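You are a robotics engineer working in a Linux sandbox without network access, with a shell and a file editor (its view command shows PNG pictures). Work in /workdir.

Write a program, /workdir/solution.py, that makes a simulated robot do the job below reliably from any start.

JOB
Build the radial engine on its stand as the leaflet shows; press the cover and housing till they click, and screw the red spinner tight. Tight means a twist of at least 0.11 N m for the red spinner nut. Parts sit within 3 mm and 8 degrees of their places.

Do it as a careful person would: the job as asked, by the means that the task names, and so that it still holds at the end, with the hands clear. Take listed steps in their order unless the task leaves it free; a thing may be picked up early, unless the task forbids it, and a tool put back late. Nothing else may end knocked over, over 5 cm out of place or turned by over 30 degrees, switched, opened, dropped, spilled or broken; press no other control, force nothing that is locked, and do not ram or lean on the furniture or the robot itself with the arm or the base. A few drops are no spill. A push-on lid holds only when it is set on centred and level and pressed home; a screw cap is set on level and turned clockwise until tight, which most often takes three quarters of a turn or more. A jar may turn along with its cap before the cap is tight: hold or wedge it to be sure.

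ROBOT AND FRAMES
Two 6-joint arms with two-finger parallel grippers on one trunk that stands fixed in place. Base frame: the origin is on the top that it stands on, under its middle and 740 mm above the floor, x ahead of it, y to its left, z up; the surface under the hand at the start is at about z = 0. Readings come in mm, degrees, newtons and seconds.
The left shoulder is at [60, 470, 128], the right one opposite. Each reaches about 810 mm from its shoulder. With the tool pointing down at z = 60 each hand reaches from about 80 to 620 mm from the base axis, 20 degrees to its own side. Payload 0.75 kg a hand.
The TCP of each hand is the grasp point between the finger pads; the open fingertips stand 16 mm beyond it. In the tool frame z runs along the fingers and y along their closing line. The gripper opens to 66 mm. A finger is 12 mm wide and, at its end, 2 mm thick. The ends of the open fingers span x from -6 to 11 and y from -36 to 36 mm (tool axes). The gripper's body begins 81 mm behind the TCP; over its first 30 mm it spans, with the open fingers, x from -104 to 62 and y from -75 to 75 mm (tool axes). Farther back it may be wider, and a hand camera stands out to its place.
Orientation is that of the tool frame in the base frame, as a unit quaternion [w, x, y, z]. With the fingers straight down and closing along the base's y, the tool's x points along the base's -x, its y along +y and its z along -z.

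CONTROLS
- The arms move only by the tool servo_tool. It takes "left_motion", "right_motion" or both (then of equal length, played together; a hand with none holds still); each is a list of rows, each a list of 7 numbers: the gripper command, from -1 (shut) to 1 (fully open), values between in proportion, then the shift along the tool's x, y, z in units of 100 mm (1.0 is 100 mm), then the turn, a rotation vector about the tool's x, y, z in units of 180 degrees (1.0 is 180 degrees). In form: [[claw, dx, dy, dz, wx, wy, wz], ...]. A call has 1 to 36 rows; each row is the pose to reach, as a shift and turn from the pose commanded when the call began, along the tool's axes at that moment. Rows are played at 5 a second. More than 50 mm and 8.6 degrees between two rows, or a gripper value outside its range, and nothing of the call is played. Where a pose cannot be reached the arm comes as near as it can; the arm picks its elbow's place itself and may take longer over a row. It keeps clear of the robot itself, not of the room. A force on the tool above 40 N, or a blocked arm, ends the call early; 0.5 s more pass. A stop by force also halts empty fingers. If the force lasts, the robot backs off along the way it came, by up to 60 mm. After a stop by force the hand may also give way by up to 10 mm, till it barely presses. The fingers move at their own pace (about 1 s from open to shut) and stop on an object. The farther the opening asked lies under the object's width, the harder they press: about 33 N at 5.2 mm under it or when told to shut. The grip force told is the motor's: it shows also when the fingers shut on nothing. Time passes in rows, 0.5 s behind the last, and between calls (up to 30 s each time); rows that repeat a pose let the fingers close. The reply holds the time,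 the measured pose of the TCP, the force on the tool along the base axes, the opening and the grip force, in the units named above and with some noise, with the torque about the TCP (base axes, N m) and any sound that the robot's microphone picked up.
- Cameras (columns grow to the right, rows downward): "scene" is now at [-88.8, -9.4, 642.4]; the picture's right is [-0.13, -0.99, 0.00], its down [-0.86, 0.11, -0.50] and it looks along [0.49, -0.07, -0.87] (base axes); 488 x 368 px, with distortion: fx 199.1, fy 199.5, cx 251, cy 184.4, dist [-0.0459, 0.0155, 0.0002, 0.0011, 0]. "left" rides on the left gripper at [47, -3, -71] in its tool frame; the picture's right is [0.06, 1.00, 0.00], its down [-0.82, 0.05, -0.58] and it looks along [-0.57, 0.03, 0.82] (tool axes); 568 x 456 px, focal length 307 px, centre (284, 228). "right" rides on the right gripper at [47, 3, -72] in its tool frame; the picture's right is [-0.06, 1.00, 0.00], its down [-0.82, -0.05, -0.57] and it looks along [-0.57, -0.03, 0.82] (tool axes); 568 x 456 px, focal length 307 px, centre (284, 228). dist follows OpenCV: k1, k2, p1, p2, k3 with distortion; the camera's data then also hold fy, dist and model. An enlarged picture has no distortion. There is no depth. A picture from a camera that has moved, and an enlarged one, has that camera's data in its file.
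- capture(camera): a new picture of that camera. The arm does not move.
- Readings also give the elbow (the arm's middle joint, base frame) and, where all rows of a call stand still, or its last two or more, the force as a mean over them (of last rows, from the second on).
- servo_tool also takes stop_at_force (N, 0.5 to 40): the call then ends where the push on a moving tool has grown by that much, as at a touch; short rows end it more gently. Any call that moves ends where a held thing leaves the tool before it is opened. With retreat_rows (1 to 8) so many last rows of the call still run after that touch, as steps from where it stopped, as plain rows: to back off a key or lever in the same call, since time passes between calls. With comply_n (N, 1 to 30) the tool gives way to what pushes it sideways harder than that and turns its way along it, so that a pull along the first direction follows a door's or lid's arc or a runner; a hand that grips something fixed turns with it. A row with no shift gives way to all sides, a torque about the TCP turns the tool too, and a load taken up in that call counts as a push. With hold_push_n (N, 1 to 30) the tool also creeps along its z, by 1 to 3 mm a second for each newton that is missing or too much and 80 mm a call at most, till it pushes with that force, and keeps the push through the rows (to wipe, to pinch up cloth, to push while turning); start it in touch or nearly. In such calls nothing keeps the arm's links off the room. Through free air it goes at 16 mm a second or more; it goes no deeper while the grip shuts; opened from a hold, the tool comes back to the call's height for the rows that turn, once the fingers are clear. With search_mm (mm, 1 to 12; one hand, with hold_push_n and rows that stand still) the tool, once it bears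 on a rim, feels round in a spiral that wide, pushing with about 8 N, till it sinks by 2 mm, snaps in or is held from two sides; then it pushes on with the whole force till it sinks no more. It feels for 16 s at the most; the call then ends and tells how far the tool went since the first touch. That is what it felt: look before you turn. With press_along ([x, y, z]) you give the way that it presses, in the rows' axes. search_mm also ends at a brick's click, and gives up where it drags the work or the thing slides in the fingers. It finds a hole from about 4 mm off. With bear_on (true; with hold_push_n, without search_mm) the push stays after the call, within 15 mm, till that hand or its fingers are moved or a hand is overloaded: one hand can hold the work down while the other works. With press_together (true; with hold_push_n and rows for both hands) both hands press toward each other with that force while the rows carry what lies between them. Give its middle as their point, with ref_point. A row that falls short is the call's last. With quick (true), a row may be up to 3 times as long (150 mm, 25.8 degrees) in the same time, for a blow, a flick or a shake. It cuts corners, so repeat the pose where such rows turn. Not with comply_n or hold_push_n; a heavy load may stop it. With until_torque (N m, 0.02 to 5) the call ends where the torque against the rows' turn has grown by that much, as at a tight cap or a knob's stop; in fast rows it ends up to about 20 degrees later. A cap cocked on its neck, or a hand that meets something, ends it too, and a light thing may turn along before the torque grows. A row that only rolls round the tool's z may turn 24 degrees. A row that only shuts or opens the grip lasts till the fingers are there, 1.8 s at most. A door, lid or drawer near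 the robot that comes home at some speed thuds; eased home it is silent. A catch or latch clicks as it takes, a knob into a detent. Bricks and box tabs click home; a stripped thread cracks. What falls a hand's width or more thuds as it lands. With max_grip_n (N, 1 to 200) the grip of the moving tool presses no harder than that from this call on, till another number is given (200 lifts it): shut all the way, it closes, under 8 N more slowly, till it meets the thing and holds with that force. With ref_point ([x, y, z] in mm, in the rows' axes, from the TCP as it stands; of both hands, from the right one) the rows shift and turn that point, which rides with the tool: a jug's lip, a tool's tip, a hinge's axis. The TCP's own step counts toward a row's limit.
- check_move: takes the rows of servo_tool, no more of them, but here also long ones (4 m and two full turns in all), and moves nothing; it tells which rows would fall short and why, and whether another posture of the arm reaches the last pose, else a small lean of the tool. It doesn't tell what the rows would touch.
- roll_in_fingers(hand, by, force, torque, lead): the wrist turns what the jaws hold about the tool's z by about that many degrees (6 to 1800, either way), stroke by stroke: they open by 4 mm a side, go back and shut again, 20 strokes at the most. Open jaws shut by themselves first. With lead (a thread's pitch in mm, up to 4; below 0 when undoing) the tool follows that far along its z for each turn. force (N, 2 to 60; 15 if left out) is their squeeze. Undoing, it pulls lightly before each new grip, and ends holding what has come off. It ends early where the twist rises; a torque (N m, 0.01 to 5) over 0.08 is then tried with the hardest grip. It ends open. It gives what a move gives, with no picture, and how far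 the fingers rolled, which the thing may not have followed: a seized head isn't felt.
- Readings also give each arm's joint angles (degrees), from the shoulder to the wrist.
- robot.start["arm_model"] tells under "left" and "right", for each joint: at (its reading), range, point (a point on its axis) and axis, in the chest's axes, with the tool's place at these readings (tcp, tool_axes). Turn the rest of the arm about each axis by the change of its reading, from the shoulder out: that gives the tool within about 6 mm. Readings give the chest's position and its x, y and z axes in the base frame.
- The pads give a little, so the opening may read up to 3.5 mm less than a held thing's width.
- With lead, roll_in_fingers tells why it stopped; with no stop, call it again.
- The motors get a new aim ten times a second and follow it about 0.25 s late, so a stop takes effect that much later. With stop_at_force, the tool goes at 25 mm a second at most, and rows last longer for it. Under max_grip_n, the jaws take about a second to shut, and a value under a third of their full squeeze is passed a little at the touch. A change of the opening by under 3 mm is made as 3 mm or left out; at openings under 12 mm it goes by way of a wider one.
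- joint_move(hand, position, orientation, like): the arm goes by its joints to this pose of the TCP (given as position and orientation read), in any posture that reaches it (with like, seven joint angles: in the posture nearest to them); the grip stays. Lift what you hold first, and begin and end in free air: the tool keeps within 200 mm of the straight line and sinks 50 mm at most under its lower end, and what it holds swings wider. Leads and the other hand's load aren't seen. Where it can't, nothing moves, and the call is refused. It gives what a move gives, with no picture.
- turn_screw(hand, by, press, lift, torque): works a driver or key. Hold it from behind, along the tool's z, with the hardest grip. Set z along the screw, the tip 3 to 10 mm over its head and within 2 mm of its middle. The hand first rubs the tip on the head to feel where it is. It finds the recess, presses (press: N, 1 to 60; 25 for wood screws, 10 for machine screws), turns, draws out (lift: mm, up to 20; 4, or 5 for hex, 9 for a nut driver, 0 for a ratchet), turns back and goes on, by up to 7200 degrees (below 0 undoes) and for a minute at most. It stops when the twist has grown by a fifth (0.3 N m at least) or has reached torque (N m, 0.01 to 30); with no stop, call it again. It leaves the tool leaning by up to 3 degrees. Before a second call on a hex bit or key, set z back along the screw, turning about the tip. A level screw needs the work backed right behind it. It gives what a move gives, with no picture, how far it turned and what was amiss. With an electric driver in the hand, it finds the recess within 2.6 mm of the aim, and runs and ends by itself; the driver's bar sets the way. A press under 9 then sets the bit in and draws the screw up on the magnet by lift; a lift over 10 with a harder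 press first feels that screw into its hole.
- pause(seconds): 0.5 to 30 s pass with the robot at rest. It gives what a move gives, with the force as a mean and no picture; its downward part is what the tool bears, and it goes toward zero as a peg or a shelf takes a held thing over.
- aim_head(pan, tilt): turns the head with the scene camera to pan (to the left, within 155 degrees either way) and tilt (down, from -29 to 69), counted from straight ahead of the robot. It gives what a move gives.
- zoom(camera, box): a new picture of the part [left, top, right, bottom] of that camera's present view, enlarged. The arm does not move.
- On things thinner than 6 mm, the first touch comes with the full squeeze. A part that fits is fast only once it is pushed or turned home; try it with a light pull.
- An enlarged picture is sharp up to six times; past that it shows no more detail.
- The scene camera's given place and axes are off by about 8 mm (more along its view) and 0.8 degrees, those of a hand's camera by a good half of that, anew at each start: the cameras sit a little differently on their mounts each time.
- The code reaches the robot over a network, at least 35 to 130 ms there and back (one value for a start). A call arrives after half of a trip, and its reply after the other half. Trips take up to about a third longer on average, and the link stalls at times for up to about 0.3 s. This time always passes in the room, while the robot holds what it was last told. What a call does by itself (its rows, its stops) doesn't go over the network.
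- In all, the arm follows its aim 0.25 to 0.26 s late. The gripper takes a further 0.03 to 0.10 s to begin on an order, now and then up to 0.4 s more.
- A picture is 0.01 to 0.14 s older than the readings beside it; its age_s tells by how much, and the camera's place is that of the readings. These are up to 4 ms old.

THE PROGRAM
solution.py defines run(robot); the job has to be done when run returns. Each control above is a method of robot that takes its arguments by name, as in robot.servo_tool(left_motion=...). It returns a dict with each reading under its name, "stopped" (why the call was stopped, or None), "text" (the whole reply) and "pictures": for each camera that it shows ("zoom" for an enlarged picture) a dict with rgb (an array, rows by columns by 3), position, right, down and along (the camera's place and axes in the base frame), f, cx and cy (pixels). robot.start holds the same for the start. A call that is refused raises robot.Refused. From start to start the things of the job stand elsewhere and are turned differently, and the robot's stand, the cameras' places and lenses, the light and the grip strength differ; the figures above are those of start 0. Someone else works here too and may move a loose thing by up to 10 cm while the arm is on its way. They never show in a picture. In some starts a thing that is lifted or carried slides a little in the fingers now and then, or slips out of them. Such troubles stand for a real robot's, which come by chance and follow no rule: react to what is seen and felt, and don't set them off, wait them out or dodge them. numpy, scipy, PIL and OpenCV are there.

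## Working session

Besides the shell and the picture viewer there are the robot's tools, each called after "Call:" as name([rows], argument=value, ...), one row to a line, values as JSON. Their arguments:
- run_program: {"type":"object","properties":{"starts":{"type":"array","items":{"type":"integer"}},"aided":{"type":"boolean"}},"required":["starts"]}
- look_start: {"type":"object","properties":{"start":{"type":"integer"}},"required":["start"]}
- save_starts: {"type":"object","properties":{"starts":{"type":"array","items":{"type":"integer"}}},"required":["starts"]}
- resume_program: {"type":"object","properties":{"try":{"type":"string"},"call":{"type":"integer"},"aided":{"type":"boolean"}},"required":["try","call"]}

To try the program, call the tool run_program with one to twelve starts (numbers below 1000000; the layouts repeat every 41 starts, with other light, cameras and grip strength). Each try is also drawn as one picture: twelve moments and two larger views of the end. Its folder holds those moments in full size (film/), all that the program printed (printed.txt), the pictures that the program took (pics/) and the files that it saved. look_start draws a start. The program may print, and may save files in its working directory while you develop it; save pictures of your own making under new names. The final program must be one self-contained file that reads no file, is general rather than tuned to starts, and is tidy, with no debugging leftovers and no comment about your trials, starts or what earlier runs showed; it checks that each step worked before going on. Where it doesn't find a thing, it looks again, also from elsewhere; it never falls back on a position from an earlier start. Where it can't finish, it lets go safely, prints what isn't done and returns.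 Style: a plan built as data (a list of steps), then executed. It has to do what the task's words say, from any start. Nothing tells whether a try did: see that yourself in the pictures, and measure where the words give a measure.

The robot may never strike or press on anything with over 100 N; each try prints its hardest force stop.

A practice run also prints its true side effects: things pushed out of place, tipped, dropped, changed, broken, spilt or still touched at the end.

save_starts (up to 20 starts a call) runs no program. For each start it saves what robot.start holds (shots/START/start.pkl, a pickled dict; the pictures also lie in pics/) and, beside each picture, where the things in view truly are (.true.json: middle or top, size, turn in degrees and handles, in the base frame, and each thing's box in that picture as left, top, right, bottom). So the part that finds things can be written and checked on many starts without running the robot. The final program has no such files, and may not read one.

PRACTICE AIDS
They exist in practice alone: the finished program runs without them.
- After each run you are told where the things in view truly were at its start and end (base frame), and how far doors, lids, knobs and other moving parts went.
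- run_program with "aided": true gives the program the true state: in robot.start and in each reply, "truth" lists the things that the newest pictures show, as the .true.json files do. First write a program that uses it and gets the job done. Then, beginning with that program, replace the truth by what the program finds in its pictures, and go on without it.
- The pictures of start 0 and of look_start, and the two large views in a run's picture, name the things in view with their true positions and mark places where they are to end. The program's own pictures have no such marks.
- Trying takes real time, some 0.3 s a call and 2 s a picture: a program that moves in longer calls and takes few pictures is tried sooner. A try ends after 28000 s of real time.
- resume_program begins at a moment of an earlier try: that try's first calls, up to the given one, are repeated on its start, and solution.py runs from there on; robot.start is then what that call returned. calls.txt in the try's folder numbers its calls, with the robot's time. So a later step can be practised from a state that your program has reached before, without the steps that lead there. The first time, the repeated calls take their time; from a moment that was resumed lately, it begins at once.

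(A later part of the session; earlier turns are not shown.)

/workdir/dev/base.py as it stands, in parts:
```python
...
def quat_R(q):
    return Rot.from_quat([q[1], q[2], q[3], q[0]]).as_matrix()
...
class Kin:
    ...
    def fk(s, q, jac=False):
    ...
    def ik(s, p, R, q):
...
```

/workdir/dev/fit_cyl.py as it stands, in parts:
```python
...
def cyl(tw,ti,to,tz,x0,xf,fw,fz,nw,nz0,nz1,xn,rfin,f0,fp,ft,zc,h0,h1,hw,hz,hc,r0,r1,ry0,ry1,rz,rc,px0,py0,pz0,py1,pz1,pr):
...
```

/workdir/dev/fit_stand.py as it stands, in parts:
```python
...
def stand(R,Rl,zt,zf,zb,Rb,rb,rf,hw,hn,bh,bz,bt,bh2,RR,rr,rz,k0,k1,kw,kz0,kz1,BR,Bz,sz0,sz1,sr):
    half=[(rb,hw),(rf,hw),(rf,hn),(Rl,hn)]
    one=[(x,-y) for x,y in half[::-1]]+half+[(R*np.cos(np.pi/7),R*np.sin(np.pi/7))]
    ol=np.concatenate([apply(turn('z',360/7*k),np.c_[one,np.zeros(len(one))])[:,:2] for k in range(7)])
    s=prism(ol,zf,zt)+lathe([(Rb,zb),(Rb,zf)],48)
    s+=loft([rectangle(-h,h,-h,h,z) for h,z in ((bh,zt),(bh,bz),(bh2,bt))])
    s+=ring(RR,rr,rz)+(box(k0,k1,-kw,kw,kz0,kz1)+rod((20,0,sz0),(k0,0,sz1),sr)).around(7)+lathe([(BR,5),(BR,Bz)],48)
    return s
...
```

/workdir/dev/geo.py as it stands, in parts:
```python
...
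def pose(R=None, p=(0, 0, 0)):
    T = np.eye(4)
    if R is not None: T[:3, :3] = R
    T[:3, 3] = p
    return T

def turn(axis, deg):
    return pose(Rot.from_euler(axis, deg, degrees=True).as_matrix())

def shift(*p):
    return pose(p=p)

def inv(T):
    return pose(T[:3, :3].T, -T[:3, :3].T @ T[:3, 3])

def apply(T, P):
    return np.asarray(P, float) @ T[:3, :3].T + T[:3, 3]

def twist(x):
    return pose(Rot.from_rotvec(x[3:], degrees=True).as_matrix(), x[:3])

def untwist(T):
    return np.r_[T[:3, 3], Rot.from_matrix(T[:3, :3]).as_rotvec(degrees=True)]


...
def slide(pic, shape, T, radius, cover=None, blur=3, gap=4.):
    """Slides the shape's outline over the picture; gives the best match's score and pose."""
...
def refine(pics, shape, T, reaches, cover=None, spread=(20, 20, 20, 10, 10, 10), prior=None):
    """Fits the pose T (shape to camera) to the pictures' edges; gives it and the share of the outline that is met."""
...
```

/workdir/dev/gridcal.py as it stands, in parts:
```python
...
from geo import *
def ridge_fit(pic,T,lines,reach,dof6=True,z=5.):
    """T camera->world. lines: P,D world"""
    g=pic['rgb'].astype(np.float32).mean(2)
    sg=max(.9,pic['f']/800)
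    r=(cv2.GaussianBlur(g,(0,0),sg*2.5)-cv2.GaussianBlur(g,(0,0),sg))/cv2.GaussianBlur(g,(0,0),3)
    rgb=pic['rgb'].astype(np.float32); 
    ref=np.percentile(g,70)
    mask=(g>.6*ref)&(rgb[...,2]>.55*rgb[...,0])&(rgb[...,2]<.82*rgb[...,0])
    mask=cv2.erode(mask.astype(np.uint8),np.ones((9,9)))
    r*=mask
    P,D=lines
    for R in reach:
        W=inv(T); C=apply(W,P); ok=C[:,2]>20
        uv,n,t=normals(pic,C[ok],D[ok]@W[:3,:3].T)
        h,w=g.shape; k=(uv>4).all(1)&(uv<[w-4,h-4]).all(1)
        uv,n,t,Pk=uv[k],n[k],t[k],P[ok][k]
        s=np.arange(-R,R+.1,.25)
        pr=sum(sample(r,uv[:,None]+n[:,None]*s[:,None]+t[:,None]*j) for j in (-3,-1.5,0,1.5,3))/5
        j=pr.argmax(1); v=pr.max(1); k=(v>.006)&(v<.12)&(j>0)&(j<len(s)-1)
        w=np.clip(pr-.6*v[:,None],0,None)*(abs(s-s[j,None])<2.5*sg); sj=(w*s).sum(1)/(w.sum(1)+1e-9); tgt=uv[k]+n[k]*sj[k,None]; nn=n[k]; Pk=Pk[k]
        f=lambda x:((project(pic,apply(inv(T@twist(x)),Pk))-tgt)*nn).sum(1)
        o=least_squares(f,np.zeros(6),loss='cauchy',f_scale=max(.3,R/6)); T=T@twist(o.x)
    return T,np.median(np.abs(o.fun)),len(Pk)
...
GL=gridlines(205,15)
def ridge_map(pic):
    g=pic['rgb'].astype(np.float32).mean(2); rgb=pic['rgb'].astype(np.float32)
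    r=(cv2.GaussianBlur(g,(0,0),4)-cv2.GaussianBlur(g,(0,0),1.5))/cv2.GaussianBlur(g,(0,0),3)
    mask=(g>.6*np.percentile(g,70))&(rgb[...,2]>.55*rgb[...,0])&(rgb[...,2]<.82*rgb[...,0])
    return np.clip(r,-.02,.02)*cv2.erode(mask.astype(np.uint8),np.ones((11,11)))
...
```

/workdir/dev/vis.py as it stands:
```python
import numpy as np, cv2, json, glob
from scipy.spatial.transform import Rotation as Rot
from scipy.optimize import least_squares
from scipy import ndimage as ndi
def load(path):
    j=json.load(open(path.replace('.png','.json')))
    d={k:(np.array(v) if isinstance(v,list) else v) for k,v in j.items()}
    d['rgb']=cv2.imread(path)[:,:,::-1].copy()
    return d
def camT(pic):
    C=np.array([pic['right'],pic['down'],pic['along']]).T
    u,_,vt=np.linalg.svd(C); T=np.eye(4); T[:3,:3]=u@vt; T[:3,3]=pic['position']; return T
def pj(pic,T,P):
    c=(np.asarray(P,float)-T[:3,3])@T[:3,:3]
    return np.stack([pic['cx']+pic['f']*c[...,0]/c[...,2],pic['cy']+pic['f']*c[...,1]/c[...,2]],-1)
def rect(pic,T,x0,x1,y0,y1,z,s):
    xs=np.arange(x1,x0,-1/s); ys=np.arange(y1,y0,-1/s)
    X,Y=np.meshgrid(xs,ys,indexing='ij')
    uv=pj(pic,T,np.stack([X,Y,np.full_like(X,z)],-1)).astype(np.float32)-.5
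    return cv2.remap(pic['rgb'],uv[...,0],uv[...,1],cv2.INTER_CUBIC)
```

View /workdir/m.png

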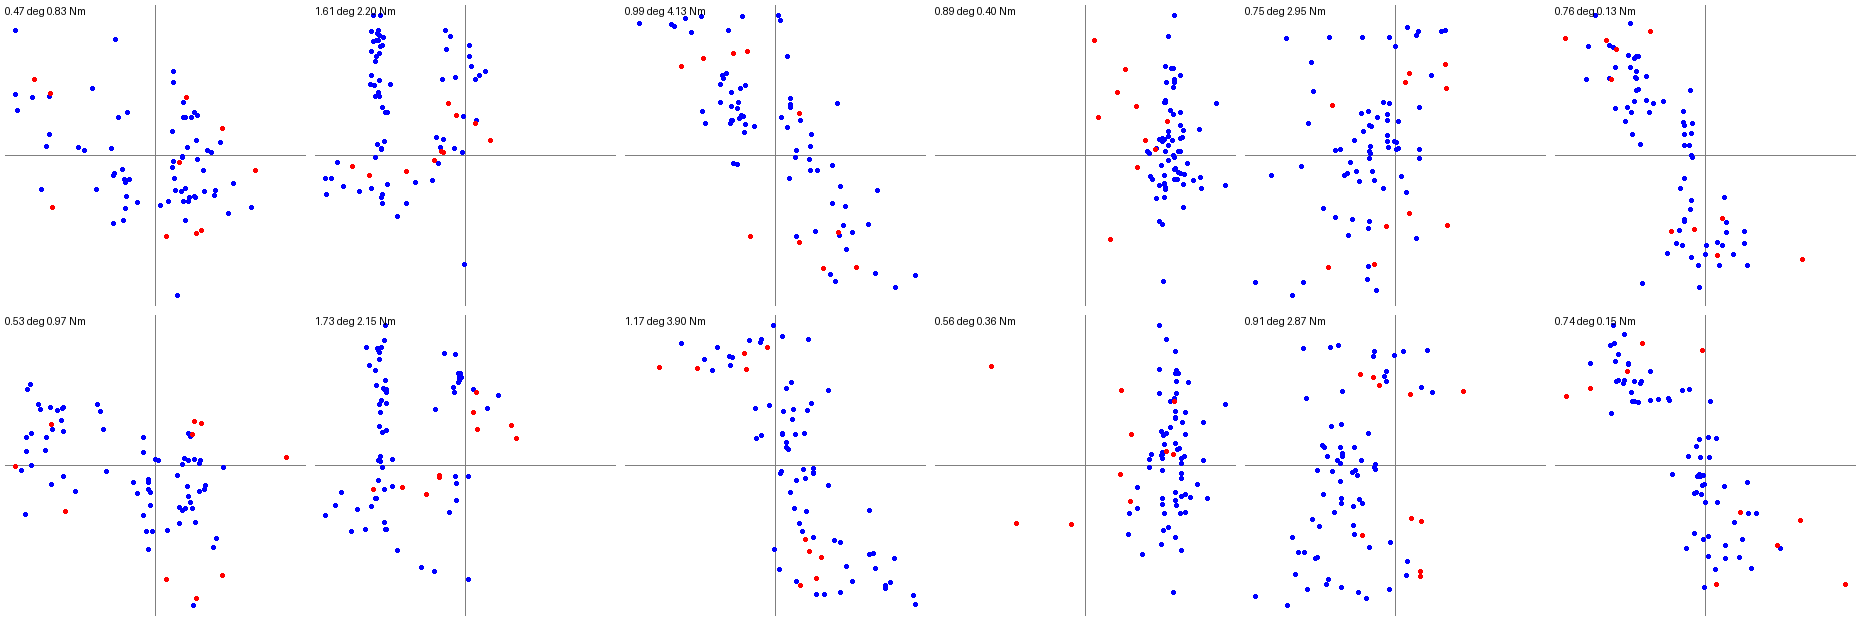

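```bash
cd /workdir; cat > dev/an5c.py <<'E'
from bundle import *
from fit_stand import stand
from fit_cyl import cyl
import json
S=stand(**pickle.load(open('dev/stand.pkl','rb'))[0]); O=shift(370.3,15.1,0)
CY=cyl(**pickle.load(open('dev/cyl.pkl','rb'))[0])
np.set_printoptions(precision=2,suppress=True,linewidth=200)
run=sys.argv[1]; n=run.split('start')[1]
th=json.load(open(f'shots/{n}/pics/000_scene.true.json'))['things']
W=S.at(O)+sum(CY.at(shift(*t['centre'][:2],5)@turn('z',t['yaw'])) for t in th if 'cyl' in t['name'] and t['tilt']==0)+box(190,520,-415,445,0,5)
st,log=pickle.load(open(run+'/log.pkl','rb'))
out=[]
for i,((mt,m),(pt,p)) in enumerate(zip(log[::2],log[1::2])):
    if mt[1]!='rand' and i%11: continue
    pic=p['pictures']['left']; Tc=camT(pic)
    best=max((slide(pic,W,turn('z',a)@inv(Tc),45,gap=12,blur=5) for a in (-4,-2,0,2,4)),key=lambda x:x[0])
    c=apply(Tc,[0,0,200]); T,q=refine([pic],W.at(shift(*-c)),best[1]@shift(*c),[12,8,5,3])
    T,res,n=ridge_fit(pic,inv(T@shift(*-c)),GL,[5,3,2,2])
    print(i,round(best[0],2),round(q,2),round(res,2),n,untwist(inv(Tc)@T))
    if res<.2 and n>200: out.append((p,Tc,T))
pickle.dump((st,out),open(run+'/true.pkl','wb'))
E
export OMP_NUM_THREADS=1 OPENBLAS_NUM_THREADS=1; (python3 dev/an5c.py runs/006_start4 > /tmp/a4.txt 2>&1 &  python3 dev/an5c.py runs/006_start5 > /tmp/a5.txt 2>&1; wait); paste /tmp/a4.txt /tmp/a5.txt
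```

```text
numpy/_core/fromnumeric.py:3860: RuntimeWarning: Mean of empty slice.	
numpy/_core/fromnumeric.py:3860: RuntimeWarning: Mean of empty slice.
  return _methods._mean(a, axis=axis, dtype=dtype,	  return _methods._mean(a, axis=axis, dtype=dtype,
numpy/_core/_methods.py:144: RuntimeWarning: invalid value encountered in scalar divide	
numpy/_core/_methods.py:144: RuntimeWarning: invalid value encountered in scalar divide
  ret = ret.dtype.type(ret / rcount)	  ret = ret.dtype.type(ret / rcount)
0 0.33 0.64 nan 0 [-7.03  0.45  9.8  -0.68  1.8   2.78]	0 0.36 0.68 0.15 11 [ 133.56 -216.02  145.59  -73.32    1.34   81.97]
11 0.33 0.61 nan 0 [-7.05  0.63  9.72 -0.71  1.76  2.8 ]	11 0.35 0.67 0.03 24 [-595.06  -44.01 -347.9    14.6    32.5    16.87]
22 0.33 0.63 nan 0 [-7.12  0.57  9.82 -0.67  1.8   2.81]	22 0.35 0.68 nan 0 [-537.77 -371.09 -232.61   -3.41   12.96   -1.35]
33 0.33 0.64 nan 0 [-6.93  0.7   9.78 -0.63  1.91  2.77]	33 0.36 0.67 0.0 6 [229.4  128.64 151.43  46.34 -68.91  -9.27]
44 0.32 0.48 nan 0 [-4.09  0.06  9.67 -1.02  0.7   2.62]	44 0.35 0.66 nan 0 [-124.38  -81.8    -0.49   -5.49   12.83   -2.07]
55 0.32 0.37 nan 0 [ 1.2  -0.53 10.6  -1.1  -1.55  2.17]	55 0.34 0.66 0.04 9 [19.49 60.91  0.34 16.   -4.48 -2.69]
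66 0.34 0.62 nan 0 [-7.    0.63  9.75 -0.64  1.8   2.78]	66 0.36 0.68 0.04 11 [-83.56 -49.26  78.18  -9.68  31.61  12.87]
67 0.3 0.3 nan 0 [ 2.13  7.73  1.65  0.71 -5.95  1.07]	67 0.31 0.45 0.0 1 [-3.16  5.15  3.53 -0.88  3.44 -3.74]
68 0.34 0.35 nan 0 [ 3.57 -0.02  2.63  2.05  0.28  3.66]	68 0.34 0.34 nan 0 [ 3.1   3.7   2.71 -0.14  2.14 -3.43]
69 0.34 0.49 nan 0 [-0.96  4.73  6.59  2.24  1.33  2.19]	69 0.33 0.44 nan 0 [-0.83  6.45  6.24 -0.23  2.56 -3.73]
70 0.39 0.42 nan 0 [ 2.36 -0.09  3.9   1.84 -0.61  1.35]	70 0.36 0.51 nan 0 [-1.75  6.65  6.47  0.    2.83 -3.6 ]
71 0.3 0.34 nan 0 [-5.56 -4.07  7.28 -2.78 -0.35  1.35]	71 0.31 0.46 nan 0 [-1.24  5.56  6.1  -0.07  2.76 -3.67]
72 0.34 0.49 nan 0 [-6.77  1.53  9.54 -0.38  2.33  2.58]	72 0.32 0.44 nan 0 [-4.37  7.39  4.61  0.32  3.43 -3.81]
73 0.3 0.32 nan 0 [-0.02  0.05  3.3  -1.63 -0.92  2.51]	73 0.32 0.46 nan 0 [-1.6   5.18  5.56 -0.16  2.76 -3.68]
74 0.4 0.49 nan 0 [-4.7  -5.07  7.98 -2.88 -1.98 -0.56]	74 0.28 0.35 nan 0 [-0.3   5.23  5.19 -0.06  2.62 -3.51]
75 0.3 0.41 nan 0 [-7.19 -3.23  7.76 -3.37 -0.49  0.61]	75 0.27 0.39 nan 0 [-2.34  5.61  5.74 -0.05  2.93 -3.59]
76 0.39 0.45 nan 0 [-2.77 -3.84  5.7  -1.27 -3.54  0.09]	76 0.32 0.45 nan 0 [-1.32  6.05  5.5  -0.03  2.89 -3.62]
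77 0.46 0.49 nan 0 [-0.79 -1.99  5.33  0.31 -3.7  -0.14]	77 0.32 0.51 nan 0 [-1.12  6.05  5.69 -0.07  2.89 -3.78]
78 0.47 0.51 nan 0 [-0.6  -3.03  5.15  0.24 -3.78 -0.14]	78 0.31 0.51 nan 0 [-1.75  6.22  5.22 -0.08  3.03 -3.6 ]
79 0.47 0.53 nan 0 [-1.05 -2.43  5.29  0.28 -3.73 -0.09]	79 0.3 0.51 nan 0 [-1.76  6.01  5.31 -0.11  3.03 -3.61]
80 0.32 0.51 nan 0 [-5.72  1.22  9.2  -2.93 -0.41  1.81]	80 0.34 0.37 nan 0 [-0.47 14.02 -2.87  1.16  2.68 -4.2 ]
81 0.3 0.42 nan 0 [-1.34  2.87  5.18  2.35  0.78  2.89]	81 0.4 0.4 nan 0 [ 5.78  2.63  3.67 -1.    1.04 -4.64]
82 0.39 0.5 nan 0 [ 0.7  -3.75  1.99 -3.31 -1.    1.93]	82 0.4 0.51 nan 0 [-22.33  23.96   4.72   3.99   8.04  -1.82]
83 0.38 0.46 nan 0 [-6.93 -0.09  9.02 -3.   -1.28  1.34]	83 0.33 0.39 nan 0 [-1.22  7.36  2.73  0.21  2.61 -3.59]
84 0.32 0.38 nan 0 [-6.04 -3.37  1.92 -2.1   0.15  2.98]	84 0.36 0.51 0.0 1 [-1.36  6.55  5.42 -0.    2.58 -3.67]
85 0.54 0.79 nan 0 [-3.35 -3.12  4.95  0.09 -3.55  0.07]	85 0.54 0.8 nan 0 [ 0.36  5.48  5.29 -0.29  2.44 -3.68]
86 0.29 0.42 nan 0 [-1.6   5.64  1.   -0.5  -3.33  0.09]	86 0.45 0.68 nan 0 [-1.99  5.22  5.06 -0.26  2.85 -3.49]
87 0.49 0.66 nan 0 [-2.41 -1.84  3.98  0.4  -3.91 -0.44]	87 0.49 0.63 nan 0 [-4.07 10.58 -8.49 -0.31  5.2  -3.32]
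88 0.52 0.63 nan 0 [-2.71 -1.86  3.61  0.46 -3.64 -0.06]	88 0.55 0.66 nan 0 [ 8.58 18.01  8.73  2.9   0.39 -3.39]
89 0.56 0.65 nan 0 [-2.46 -1.68  3.72  0.44 -3.68 -0.01]	89 0.53 0.67 nan 0 [ 5.96 16.05  5.8   2.21  1.26 -3.31]
90 0.33 0.41 nan 0 [-2.55  1.17  7.74 -0.82  2.62  2.17]	90 0.44 0.53 nan 0 [-2.44  5.89  5.55 -0.09  2.92 -3.55]
91 0.35 0.42 nan 0 [-1.41  5.46  8.24 -2.73  0.11  0.85]	91 0.37 0.45 nan 0 [-1.82  5.72  5.07 -0.09  2.75 -3.58]
92 0.19 0.24 nan 0 [-1.3   6.82 -3.03 -2.23 -0.58  0.67]	92 0.32 0.4 nan 0 [-1.16  6.96 -4.11 -0.3   2.93 -3.55]
```

```bash
cd /workdir; python3 - <<'E'
s=open('dev/gridcal.py').read()
s=s.replace("mask=(g>.6*ref)&(rgb[...,2]>.55*rgb[...,0])&(rgb[...,2]<.82*rgb[...,0])","mask=board_mask(pic)").replace("mask=(g>.6*np.percentile(g,70))&(rgb[...,2]>.55*rgb[...,0])&(rgb[...,2]<.82*rgb[...,0])","mask=board_mask(pic)")
s=s.replace("def ridge_fit(",'''def board_mask(pic):
    rgb=cv2.GaussianBlur(pic['rgb'].astype(np.float32),(0,0),1.5); g=rgb.mean(2); b=rgb[...,2]/(rgb[...,0]+1)
    ref=np.percentile(g,85); b0=np.percentile(b[g>.8*ref],75)
    return (g>.55*ref)&(abs(b-b0)<.09)
def ridge_fit(''',1)
open('dev/gridcal.py','w').write(s)
s=open('dev/an5c.py').read()
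s=s.replace("[12,8,5,3])","[16,12,12,8,8,8,5,5,3])")
open('dev/an5c.py','w').write(s)
E
export OMP_NUM_THREADS=1 OPENBLAS_NUM_THREADS=1; (python3 dev/an5c.py runs/006_start4 > /tmp/a4.txt 2>&1 &  python3 dev/an5c.py runs/006_start5 > /tmp/a5.txt 2>&1; wait); paste /tmp/a4.txt /tmp/a5.txt | tail -22
cat > dev/an5d.py <<'E'
from bundle import *
from base import Kin,quat_R
np.set_printoptions(precision=2,suppress=True,linewidth=200)
for run in sys.argv[1:]:
    st,D=pickle.load(open(run+'/true.pkl','rb')); K=Kin(st,'left')
    rows=[]
    for p,Tc,T in D:
        q=np.array(p['left_joint angles'])[[0,1,3,4,5,6]]
        rd=pose(quat_R(p['left_orientation']),p['left_position'])
        qm=K.ik(rd[:3,3],rd[:3,:3],q); pp,R,J=K.fk(qm,True)
        rows.append((qm,inv(rd)@Tc,T,J))
    def feat(q):
        s1=np.sin(np.radians(q[1]+11.3)); 
        pp,R,J=K.fk(q,True)
        return J[2]/500, J[3:].T@np.cross(R[:,2],[0,0,1]), J[3:].T@np.cross(R[:,0],[0,0,1])
    def f(x,mode):
        r=[]
        for q,M,T,J in rows:
            a,b,c=feat(q)
            dq=x[:6].copy()
            if mode>0: dq+=x[12:18]*a
            if mode>1: dq+=x[18:24]*b+x[24:30]*c
            pp,R=K.fk(q+dq)
            e=untwist(inv(pose(R,pp)@M@twist(x[6:12]))@T); r.append(e*[1,1,1,3,3,3])
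        return np.r_[np.ravel(r),.02*x]
    for mode in (0,1,2):
        o=least_squares(f,np.zeros(30),args=(mode,),loss='cauchy',f_scale=1)
        e=o.fun[:-30].reshape(-1,6)/[1,1,1,3,3,3]
        print(run,mode,len(rows),'median',np.median(abs(e),0),'90%',np.percentile(abs(e),90,axis=0)); print(o.x.reshape(-1,6)[:2+mode+(mode>1)])
E
python3 dev/an5d.py runs/006_start4 runs/006_start5
```

```text
71 0.3 0.44 0.1 1040 [-5.27 -5.08 10.56 -3.23 -0.36  1.07]	71 0.31 0.47 0.1 1081 [-1.54  5.8   6.35 -0.02  2.83 -3.65]
72 0.34 0.35 0.11 944 [-6.01  0.77  9.72 -0.57  2.17  2.6 ]	72 0.32 0.46 0.11 952 [-2.06  6.16  6.52 -0.09  2.83 -3.62]
73 0.3 0.53 0.11 1097 [-3.49 -2.8  10.49 -2.67 -0.3   2.34]	73 0.32 0.48 0.09 1110 [-2.26  5.83  5.87 -0.08  2.9  -3.6 ]
74 0.4 0.48 0.09 1097 [-4.85 -4.71  8.13 -2.81 -1.95 -0.54]	74 0.28 0.41 0.07 1405 [-1.43  5.86  6.16 -0.01  2.77 -3.63]
75 0.3 0.4 0.1 1026 [-6.95 -3.11  7.59 -3.38 -0.52  0.62]	75 0.27 0.38 0.08 1054 [-1.76  5.39  5.79 -0.1   2.8  -3.65]
76 0.39 0.44 0.12 866 [-3.9  -2.95  5.83 -1.1  -3.34  0.21]	76 0.32 0.45 0.11 1003 [-1.74  6.22  6.11 -0.    2.89 -3.59]
77 0.46 0.51 0.09 882 [-1.82 -2.12  5.68  0.29 -3.55 -0.13]	77 0.32 0.52 0.07 940 [-1.73  6.2   6.11 -0.01  2.88 -3.61]
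78 0.47 0.51 0.1 812 [-1.92 -2.39  5.11  0.36 -3.55 -0.07]	78 0.31 0.52 0.07 889 [-1.6   6.17  5.85 -0.03  2.87 -3.62]
79 0.47 0.52 0.1 803 [-2.09 -2.13  5.49  0.35 -3.56 -0.07]	79 0.3 0.51 0.07 891 [-1.62  6.18  5.81 -0.02  2.87 -3.62]
80 0.32 0.49 0.11 642 [-4.73  0.53 10.29 -3.01 -0.62  1.7 ]	80 0.34 0.37 0.09 582 [-1.81  5.06  6.15 -0.27  2.79 -3.66]
81 0.3 0.42 0.11 972 [-1.78  1.79  5.94  2.17  0.85  2.81]	81 0.4 0.44 0.08 1046 [-1.63  6.14  6.03 -0.07  2.87 -3.57]
82 0.39 0.57 0.12 157 [ 0.02 -0.93 11.6  -2.31 -1.3   1.24]	82 0.4 0.56 0.09 156 [ 1.8   4.31  7.67 -0.29  2.1  -4.29]
83 0.38 0.48 0.13 939 [-6.24  0.26  9.72 -2.93 -1.4   1.27]	83 0.33 0.29 0.09 948 [-1.83  5.95  5.75 -0.06  2.78 -3.62]
84 0.32 0.54 0.12 540 [-4.93 -1.83  9.03 -1.88  0.44  3.  ]	84 0.36 0.53 0.14 502 [-1.9   5.83  6.21 -0.15  2.84 -3.6 ]
85 0.54 0.78 0.08 374 [-4.21 -1.63  6.05  0.54 -3.38  0.04]	85 0.54 0.79 0.06 388 [-1.31  6.8   5.84  0.08  2.78 -3.61]
86 0.29 0.37 0.13 376 [-5.93 -1.1   6.75 -1.89 -3.01  0.97]	86 0.45 0.67 0.12 374 [-1.76  6.17  5.95  0.04  2.84 -3.69]
87 0.49 0.67 0.11 366 [-4.18 -1.15  4.18  0.62 -3.51 -0.32]	87 0.49 0.67 0.09 366 [-1.99  6.77  6.04  0.14  2.98 -3.54]
88 0.52 0.63 0.09 409 [-3.55 -1.5   4.3   0.65 -3.46 -0.01]	88 0.55 0.69 0.08 421 [-1.86  6.41  6.04  0.01  2.91 -3.57]
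89 0.56 0.64 0.09 412 [-3.28 -1.4   4.36  0.61 -3.5   0.02]	89 0.53 0.69 0.07 450 [-1.77  6.2   5.69 -0.02  2.9  -3.57]
90 0.33 0.42 0.11 566 [-3.57  0.99  8.49 -0.92  2.84  2.2 ]	90 0.44 0.57 0.08 751 [-2.    5.7   6.3  -0.17  2.88 -3.6 ]
91 0.35 0.45 0.15 641 [-5.75  1.12 12.46 -3.47  0.85  0.96]	91 0.37 0.48 0.11 886 [-1.89  5.73  5.96 -0.07  2.75 -3.64]
92 0.19 0.25 0.09 182 [-5.48 -0.17  9.63 -3.95 -0.58  0.36]	92 0.32 0.41 0.11 186 [-1.6   4.79  6.61 -0.24  2.67 -3.91]Traceback (most recent call last):
  File "/workdir/dev/an5d.py", line 8, in <module>
    q=np.array(p['left_joint angles'])[[0,1,3,4,5,6]]
               ~^^^^^^^^^^^^^^^^^^^^^
KeyError: 'left_joint angles'
```

```bash
cd /workdir && ls -la . dev runs && cat dev/base.py
```

```text
.:
total 6188
drwxr-xr-x  7 agent agent    4096 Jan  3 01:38 .
drwxr-xr-x 22 root  root     4096 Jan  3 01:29 ..
drwxr-xr-x  2 agent agent    4096 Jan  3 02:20 dev
-rw-r--r--  1 agent agent   21953 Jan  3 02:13 m.png
-rw-r--r--  1 agent agent 1862769 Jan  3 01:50 m2.png
-rw-r--r--  1 agent agent 1932023 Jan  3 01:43 m3.png
-rw-r--r--  1 agent agent 2474126 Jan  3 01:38 m4.png
drwxr-xr-x  2 agent agent    4096 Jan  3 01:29 pics
drwxr-xr-x  9 agent agent    4096 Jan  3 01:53 runs
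drwxr-xr-x 22 agent agent    4096 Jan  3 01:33 shots
-rw-r--r--  1 agent agent    6862 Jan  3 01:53 solution.py
drwxr-xr-x  3 agent agent    4096 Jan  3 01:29 start0

dev:
total 112
drwxr-xr-x 2 agent agent 4096 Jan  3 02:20 .
drwxr-xr-x 7 agent agent 4096 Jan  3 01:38 ..
-rw-r--r-- 1 agent agent 1278 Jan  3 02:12 an5.py
-rw-r--r-- 1 agent agent 1453 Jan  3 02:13 an5b.py
-rw-r--r-- 1 agent agent 1163 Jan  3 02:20 an5c.py
-rw-r--r-- 1 agent agent 1292 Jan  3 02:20 an5d.py
-rw-r--r-- 1 agent agent 5646 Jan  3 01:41 base.py
-rw-r--r-- 1 agent agent 3441 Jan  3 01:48 bundle.py
-rw-r--r-- 1 agent agent 1520 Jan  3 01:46 cal003.py
-rw-r--r-- 1 agent agent 6286 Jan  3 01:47 cams003.pkl
-rw-r--r-- 1 agent agent 1735 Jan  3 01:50 cyl.pkl
-rw-r--r-- 1 agent agent 1052 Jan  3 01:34 e1.py
-rw-r--r-- 1 agent agent 2164 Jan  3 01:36 e2.py
-rw-r--r-- 1 agent agent 1196 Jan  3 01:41 e3.py
-rw-r--r-- 1 agent agent 1004 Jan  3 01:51 e4.py
-rw-r--r-- 1 agent agent 1216 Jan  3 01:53 e5.py
-rw-r--r-- 1 agent agent 1799 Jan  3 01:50 fit_cyl.py
-rw-r--r-- 1 agent agent 1746 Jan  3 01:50 fit_rest.py
-rw-r--r-- 1 agent agent 1297 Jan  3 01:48 fit_stand.py
-rw-r--r-- 1 agent agent 9534 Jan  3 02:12 geo.py
-rw-r--r-- 1 agent agent 3117 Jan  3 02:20 gridcal.py
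-rw-r--r-- 1 agent agent  688 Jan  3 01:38 mont.py
-rw-r--r-- 1 agent agent 2071 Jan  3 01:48 stand.pkl
-rw-r--r-- 1 agent agent  964 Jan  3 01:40 vis.py

runs:
total 36
drwxr-xr-x 9 agent agent 4096 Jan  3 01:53 .
drwxr-xr-x 7 agent agent 4096 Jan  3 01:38 ..
drwxr-xr-x 4 agent agent 4096 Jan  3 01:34 002_start0
drwxr-xr-x 4 agent agent 4096 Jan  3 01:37 003_start0
drwxr-xr-x 4 agent agent 4096 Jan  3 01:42 004_start0
drwxr-xr-x 4 agent agent 4096 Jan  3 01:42 004_start1
drwxr-xr-x 4 agent agent 4096 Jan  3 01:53 005_start10
drwxr-xr-x 4 agent agent 4096 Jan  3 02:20 006_start4
drwxr-xr-x 4 agent agent 4096 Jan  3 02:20 006_start5
import numpy as np, cv2, pickle, time
from scipy.spatial.transform import Rotation as Rot

def quat_R(q):
    return Rot.from_quat([q[1], q[2], q[3], q[0]]).as_matrix()
def R_quat(R):
    x, y, z, w = Rot.from_matrix(R).as_quat()
    return [w, x, y, z]
def Rz(d): return Rot.from_euler('z', d, degrees=True).as_matrix()
def Ry(d): return Rot.from_euler('y', d, degrees=True).as_matrix()
def Rx(d): return Rot.from_euler('x', d, degrees=True).as_matrix()
DOWN = np.diag([-1., 1., -1.])

class Arm:
    def __init__(s, robot, hand):
        s.robot, s.hand = robot, hand
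        s.update(robot.start)
        s.cp, s.cR = s.p.copy(), s.R.copy()
        s.claw = 1.0
    def update(s, r):
        s.r = r
        s.p = np.array(r[s.hand + '_position'], float)
        s.R = quat_R(r[s.hand + '_orientation'])
        s.f = np.array(r[s.hand + '_contact_force'], float)
        s.w = r[s.hand + '_grip_width']
        s.q = np.array(r[s.hand + '_joint angles'], float)
    def go(s, p=None, R=None, claw=None, step=40., rstep=8., hold=0, **kw):
        p = s.cp.copy() if p is None else np.array(p, float)
        R = s.cR.copy() if R is None else R
        if claw is not None: s.claw = claw
        while True:
            d = s.cR.T @ (p - s.cp)
            w = Rot.from_matrix(s.cR.T @ R).as_rotvec(degrees=True)
            n = max(1, int(np.ceil(max(np.linalg.norm(d) / step, np.linalg.norm(w) / rstep))))
            m = min(n, 36 - hold)
            rows = [[s.claw, *(d * k / n / 100), *(w * k / n / 180)] for k in range(1, m + 1)]
            if m == n: rows += [rows[-1]] * hold
            r = s.robot.servo_tool(**{s.hand + '_motion': [[float(x) for x in row] for row in rows]}, **kw)
            s.cp = s.cp + s.cR @ d * m / n
            s.cR = s.cR @ Rot.from_rotvec(w * m / n, degrees=True).as_matrix()
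            s.update(r)
            if r['stopped'] or m == n: return r

class Kin:
    def __init__(s, start, hand):
        m = start['arm_model'][hand]
        idx = [0, 1, 3, 4, 5, 6]
        s.q0 = np.array(m['at'])[idx]
        s.lo, s.hi = np.array(m['range'])[idx].T
        o = np.array(start['chest position'])
        s.pt = np.array(m['point'])[idx] + o
        s.ax = np.array(m['axis'])[idx]; s.ax /= np.linalg.norm(s.ax, axis=1)[:, None]
        s.p0 = np.array(m['tcp']) + o
        u, _, vt = np.linalg.svd(np.array(m['tool_axes']).T); s.R0 = u @ vt
    def fk(s, q, jac=False):
        R, t = np.eye(3), np.zeros(3)
        A, P = [], []
        for i in range(6):
            A.append(R @ s.ax[i]); P.append(R @ s.pt[i] + t)
            Ri = cv2.Rodrigues(s.ax[i] * np.radians(q[i] - s.q0[i]))[0]
            t = t + R @ (s.pt[i] - Ri @ s.pt[i]); R = R @ Ri
        p = R @ s.p0 + t
        if not jac: return p, R @ s.R0
        A, P = np.array(A), np.array(P)
        return p, R @ s.R0, np.vstack([np.cross(A, p - P).T, A.T])
    def ik(s, p, R, q):
        q = np.array(q, float)
        for _ in range(60):
            pp, RR, J = s.fk(q, True)
            e = np.r_[p - pp, cv2.Rodrigues(R @ RR.T)[0].ravel() * 200]
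            if np.abs(e).max() < .05: return q
            J[3:] *= 200
            d = np.degrees(np.linalg.solve(J.T @ J + 20 * np.eye(6), J.T @ e))
            q = q + d * min(1, 25 / np.abs(d).max())
        return None
    def margin(s, q): return -999 if q is None else min((q - s.lo).min(), (s.hi - q).min())

def proj(pic, P):
    d = np.array(P, float) - pic['position']
    z = d @ pic['along']
    return np.stack([pic['cx'] + pic['f'] * (d @ pic['right']) / z, pic['cy'] + pic['f'] * (d @ pic['down']) / z], -1)

def cam_in_tool(start, hand):
    pic = start['pictures'][hand]
    R = quat_R(start[hand + '_orientation']); p = np.array(start[hand + '_position'])
    C = np.array([pic['right'], pic['down'], pic['along']]).T
    u, _, vt = np.linalg.svd(R.T @ C)
    return R.T @ (pic['position'] - p), u @ vt

def view_pose(start, hand, target, dist, az, el, roll=0):
    """camera at azimuth az / elevation el as seen from the target"""
    cp, cR = cam_in_tool(start, hand)
    a, e = np.radians(az), np.radians(el)
    along = -np.array([np.cos(a) * np.cos(e), np.sin(a) * np.cos(e), np.sin(e)])
    right = np.array([np.sin(a), -np.cos(a), 0])
    C = np.array([right, np.cross(along, right), along]).T @ Rz(roll)
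    R = C @ cR.T
    return np.array(target) - along * dist - R @ cp, R

class Rig:
    def __init__(s, robot):
        s.robot, s.st = robot, robot.start
        s.A = {h: Arm(robot, h) for h in ('left', 'right')}
        s.K = {h: Kin(s.st, h) for h in s.A}
        s.log = []
    def jm(s, h, p, R):
        a = s.A[h]
        q = s.K[h].ik(np.array(p, float), R, a.q[[0, 1, 3, 4, 5, 6]])
        if s.K[h].margin(q) < 1: q = s.K[h].ik(np.array(p, float), R, s.K[h].q0)
        if s.K[h].margin(q) < 1: print('no reach', h, p, q); return False
        try:
            r = s.robot.joint_move(hand=h, position=[float(x) for x in p], orientation=[float(x) for x in R_quat(R)], like=[float(x) for x in np.insert(q, 2, 0)])
        except s.robot.Refused as e:
            print('refused', e); return False
        a.update(r); a.cp, a.cR = np.array(p, float), R
        return True
    def keep(s, tag, r):
        s.log.append((tag, r)); return r
    def cap(s, h, tag=None):
        return s.keep(tag, s.robot.capture(camera=h))['pictures'][h]
    def zoom(s, h, u, v, half, tag=None):
        k = .8 if h != 'scene' else .754
        return s.keep(tag, s.robot.zoom(camera=h, box=[float(u - half), float(v - half * k), float(u + half), float(v + half * k)]))['pictures']['zoom']
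    def save(s):
        pickle.dump((s.st, s.log), open('log.pkl', 'wb'))
```

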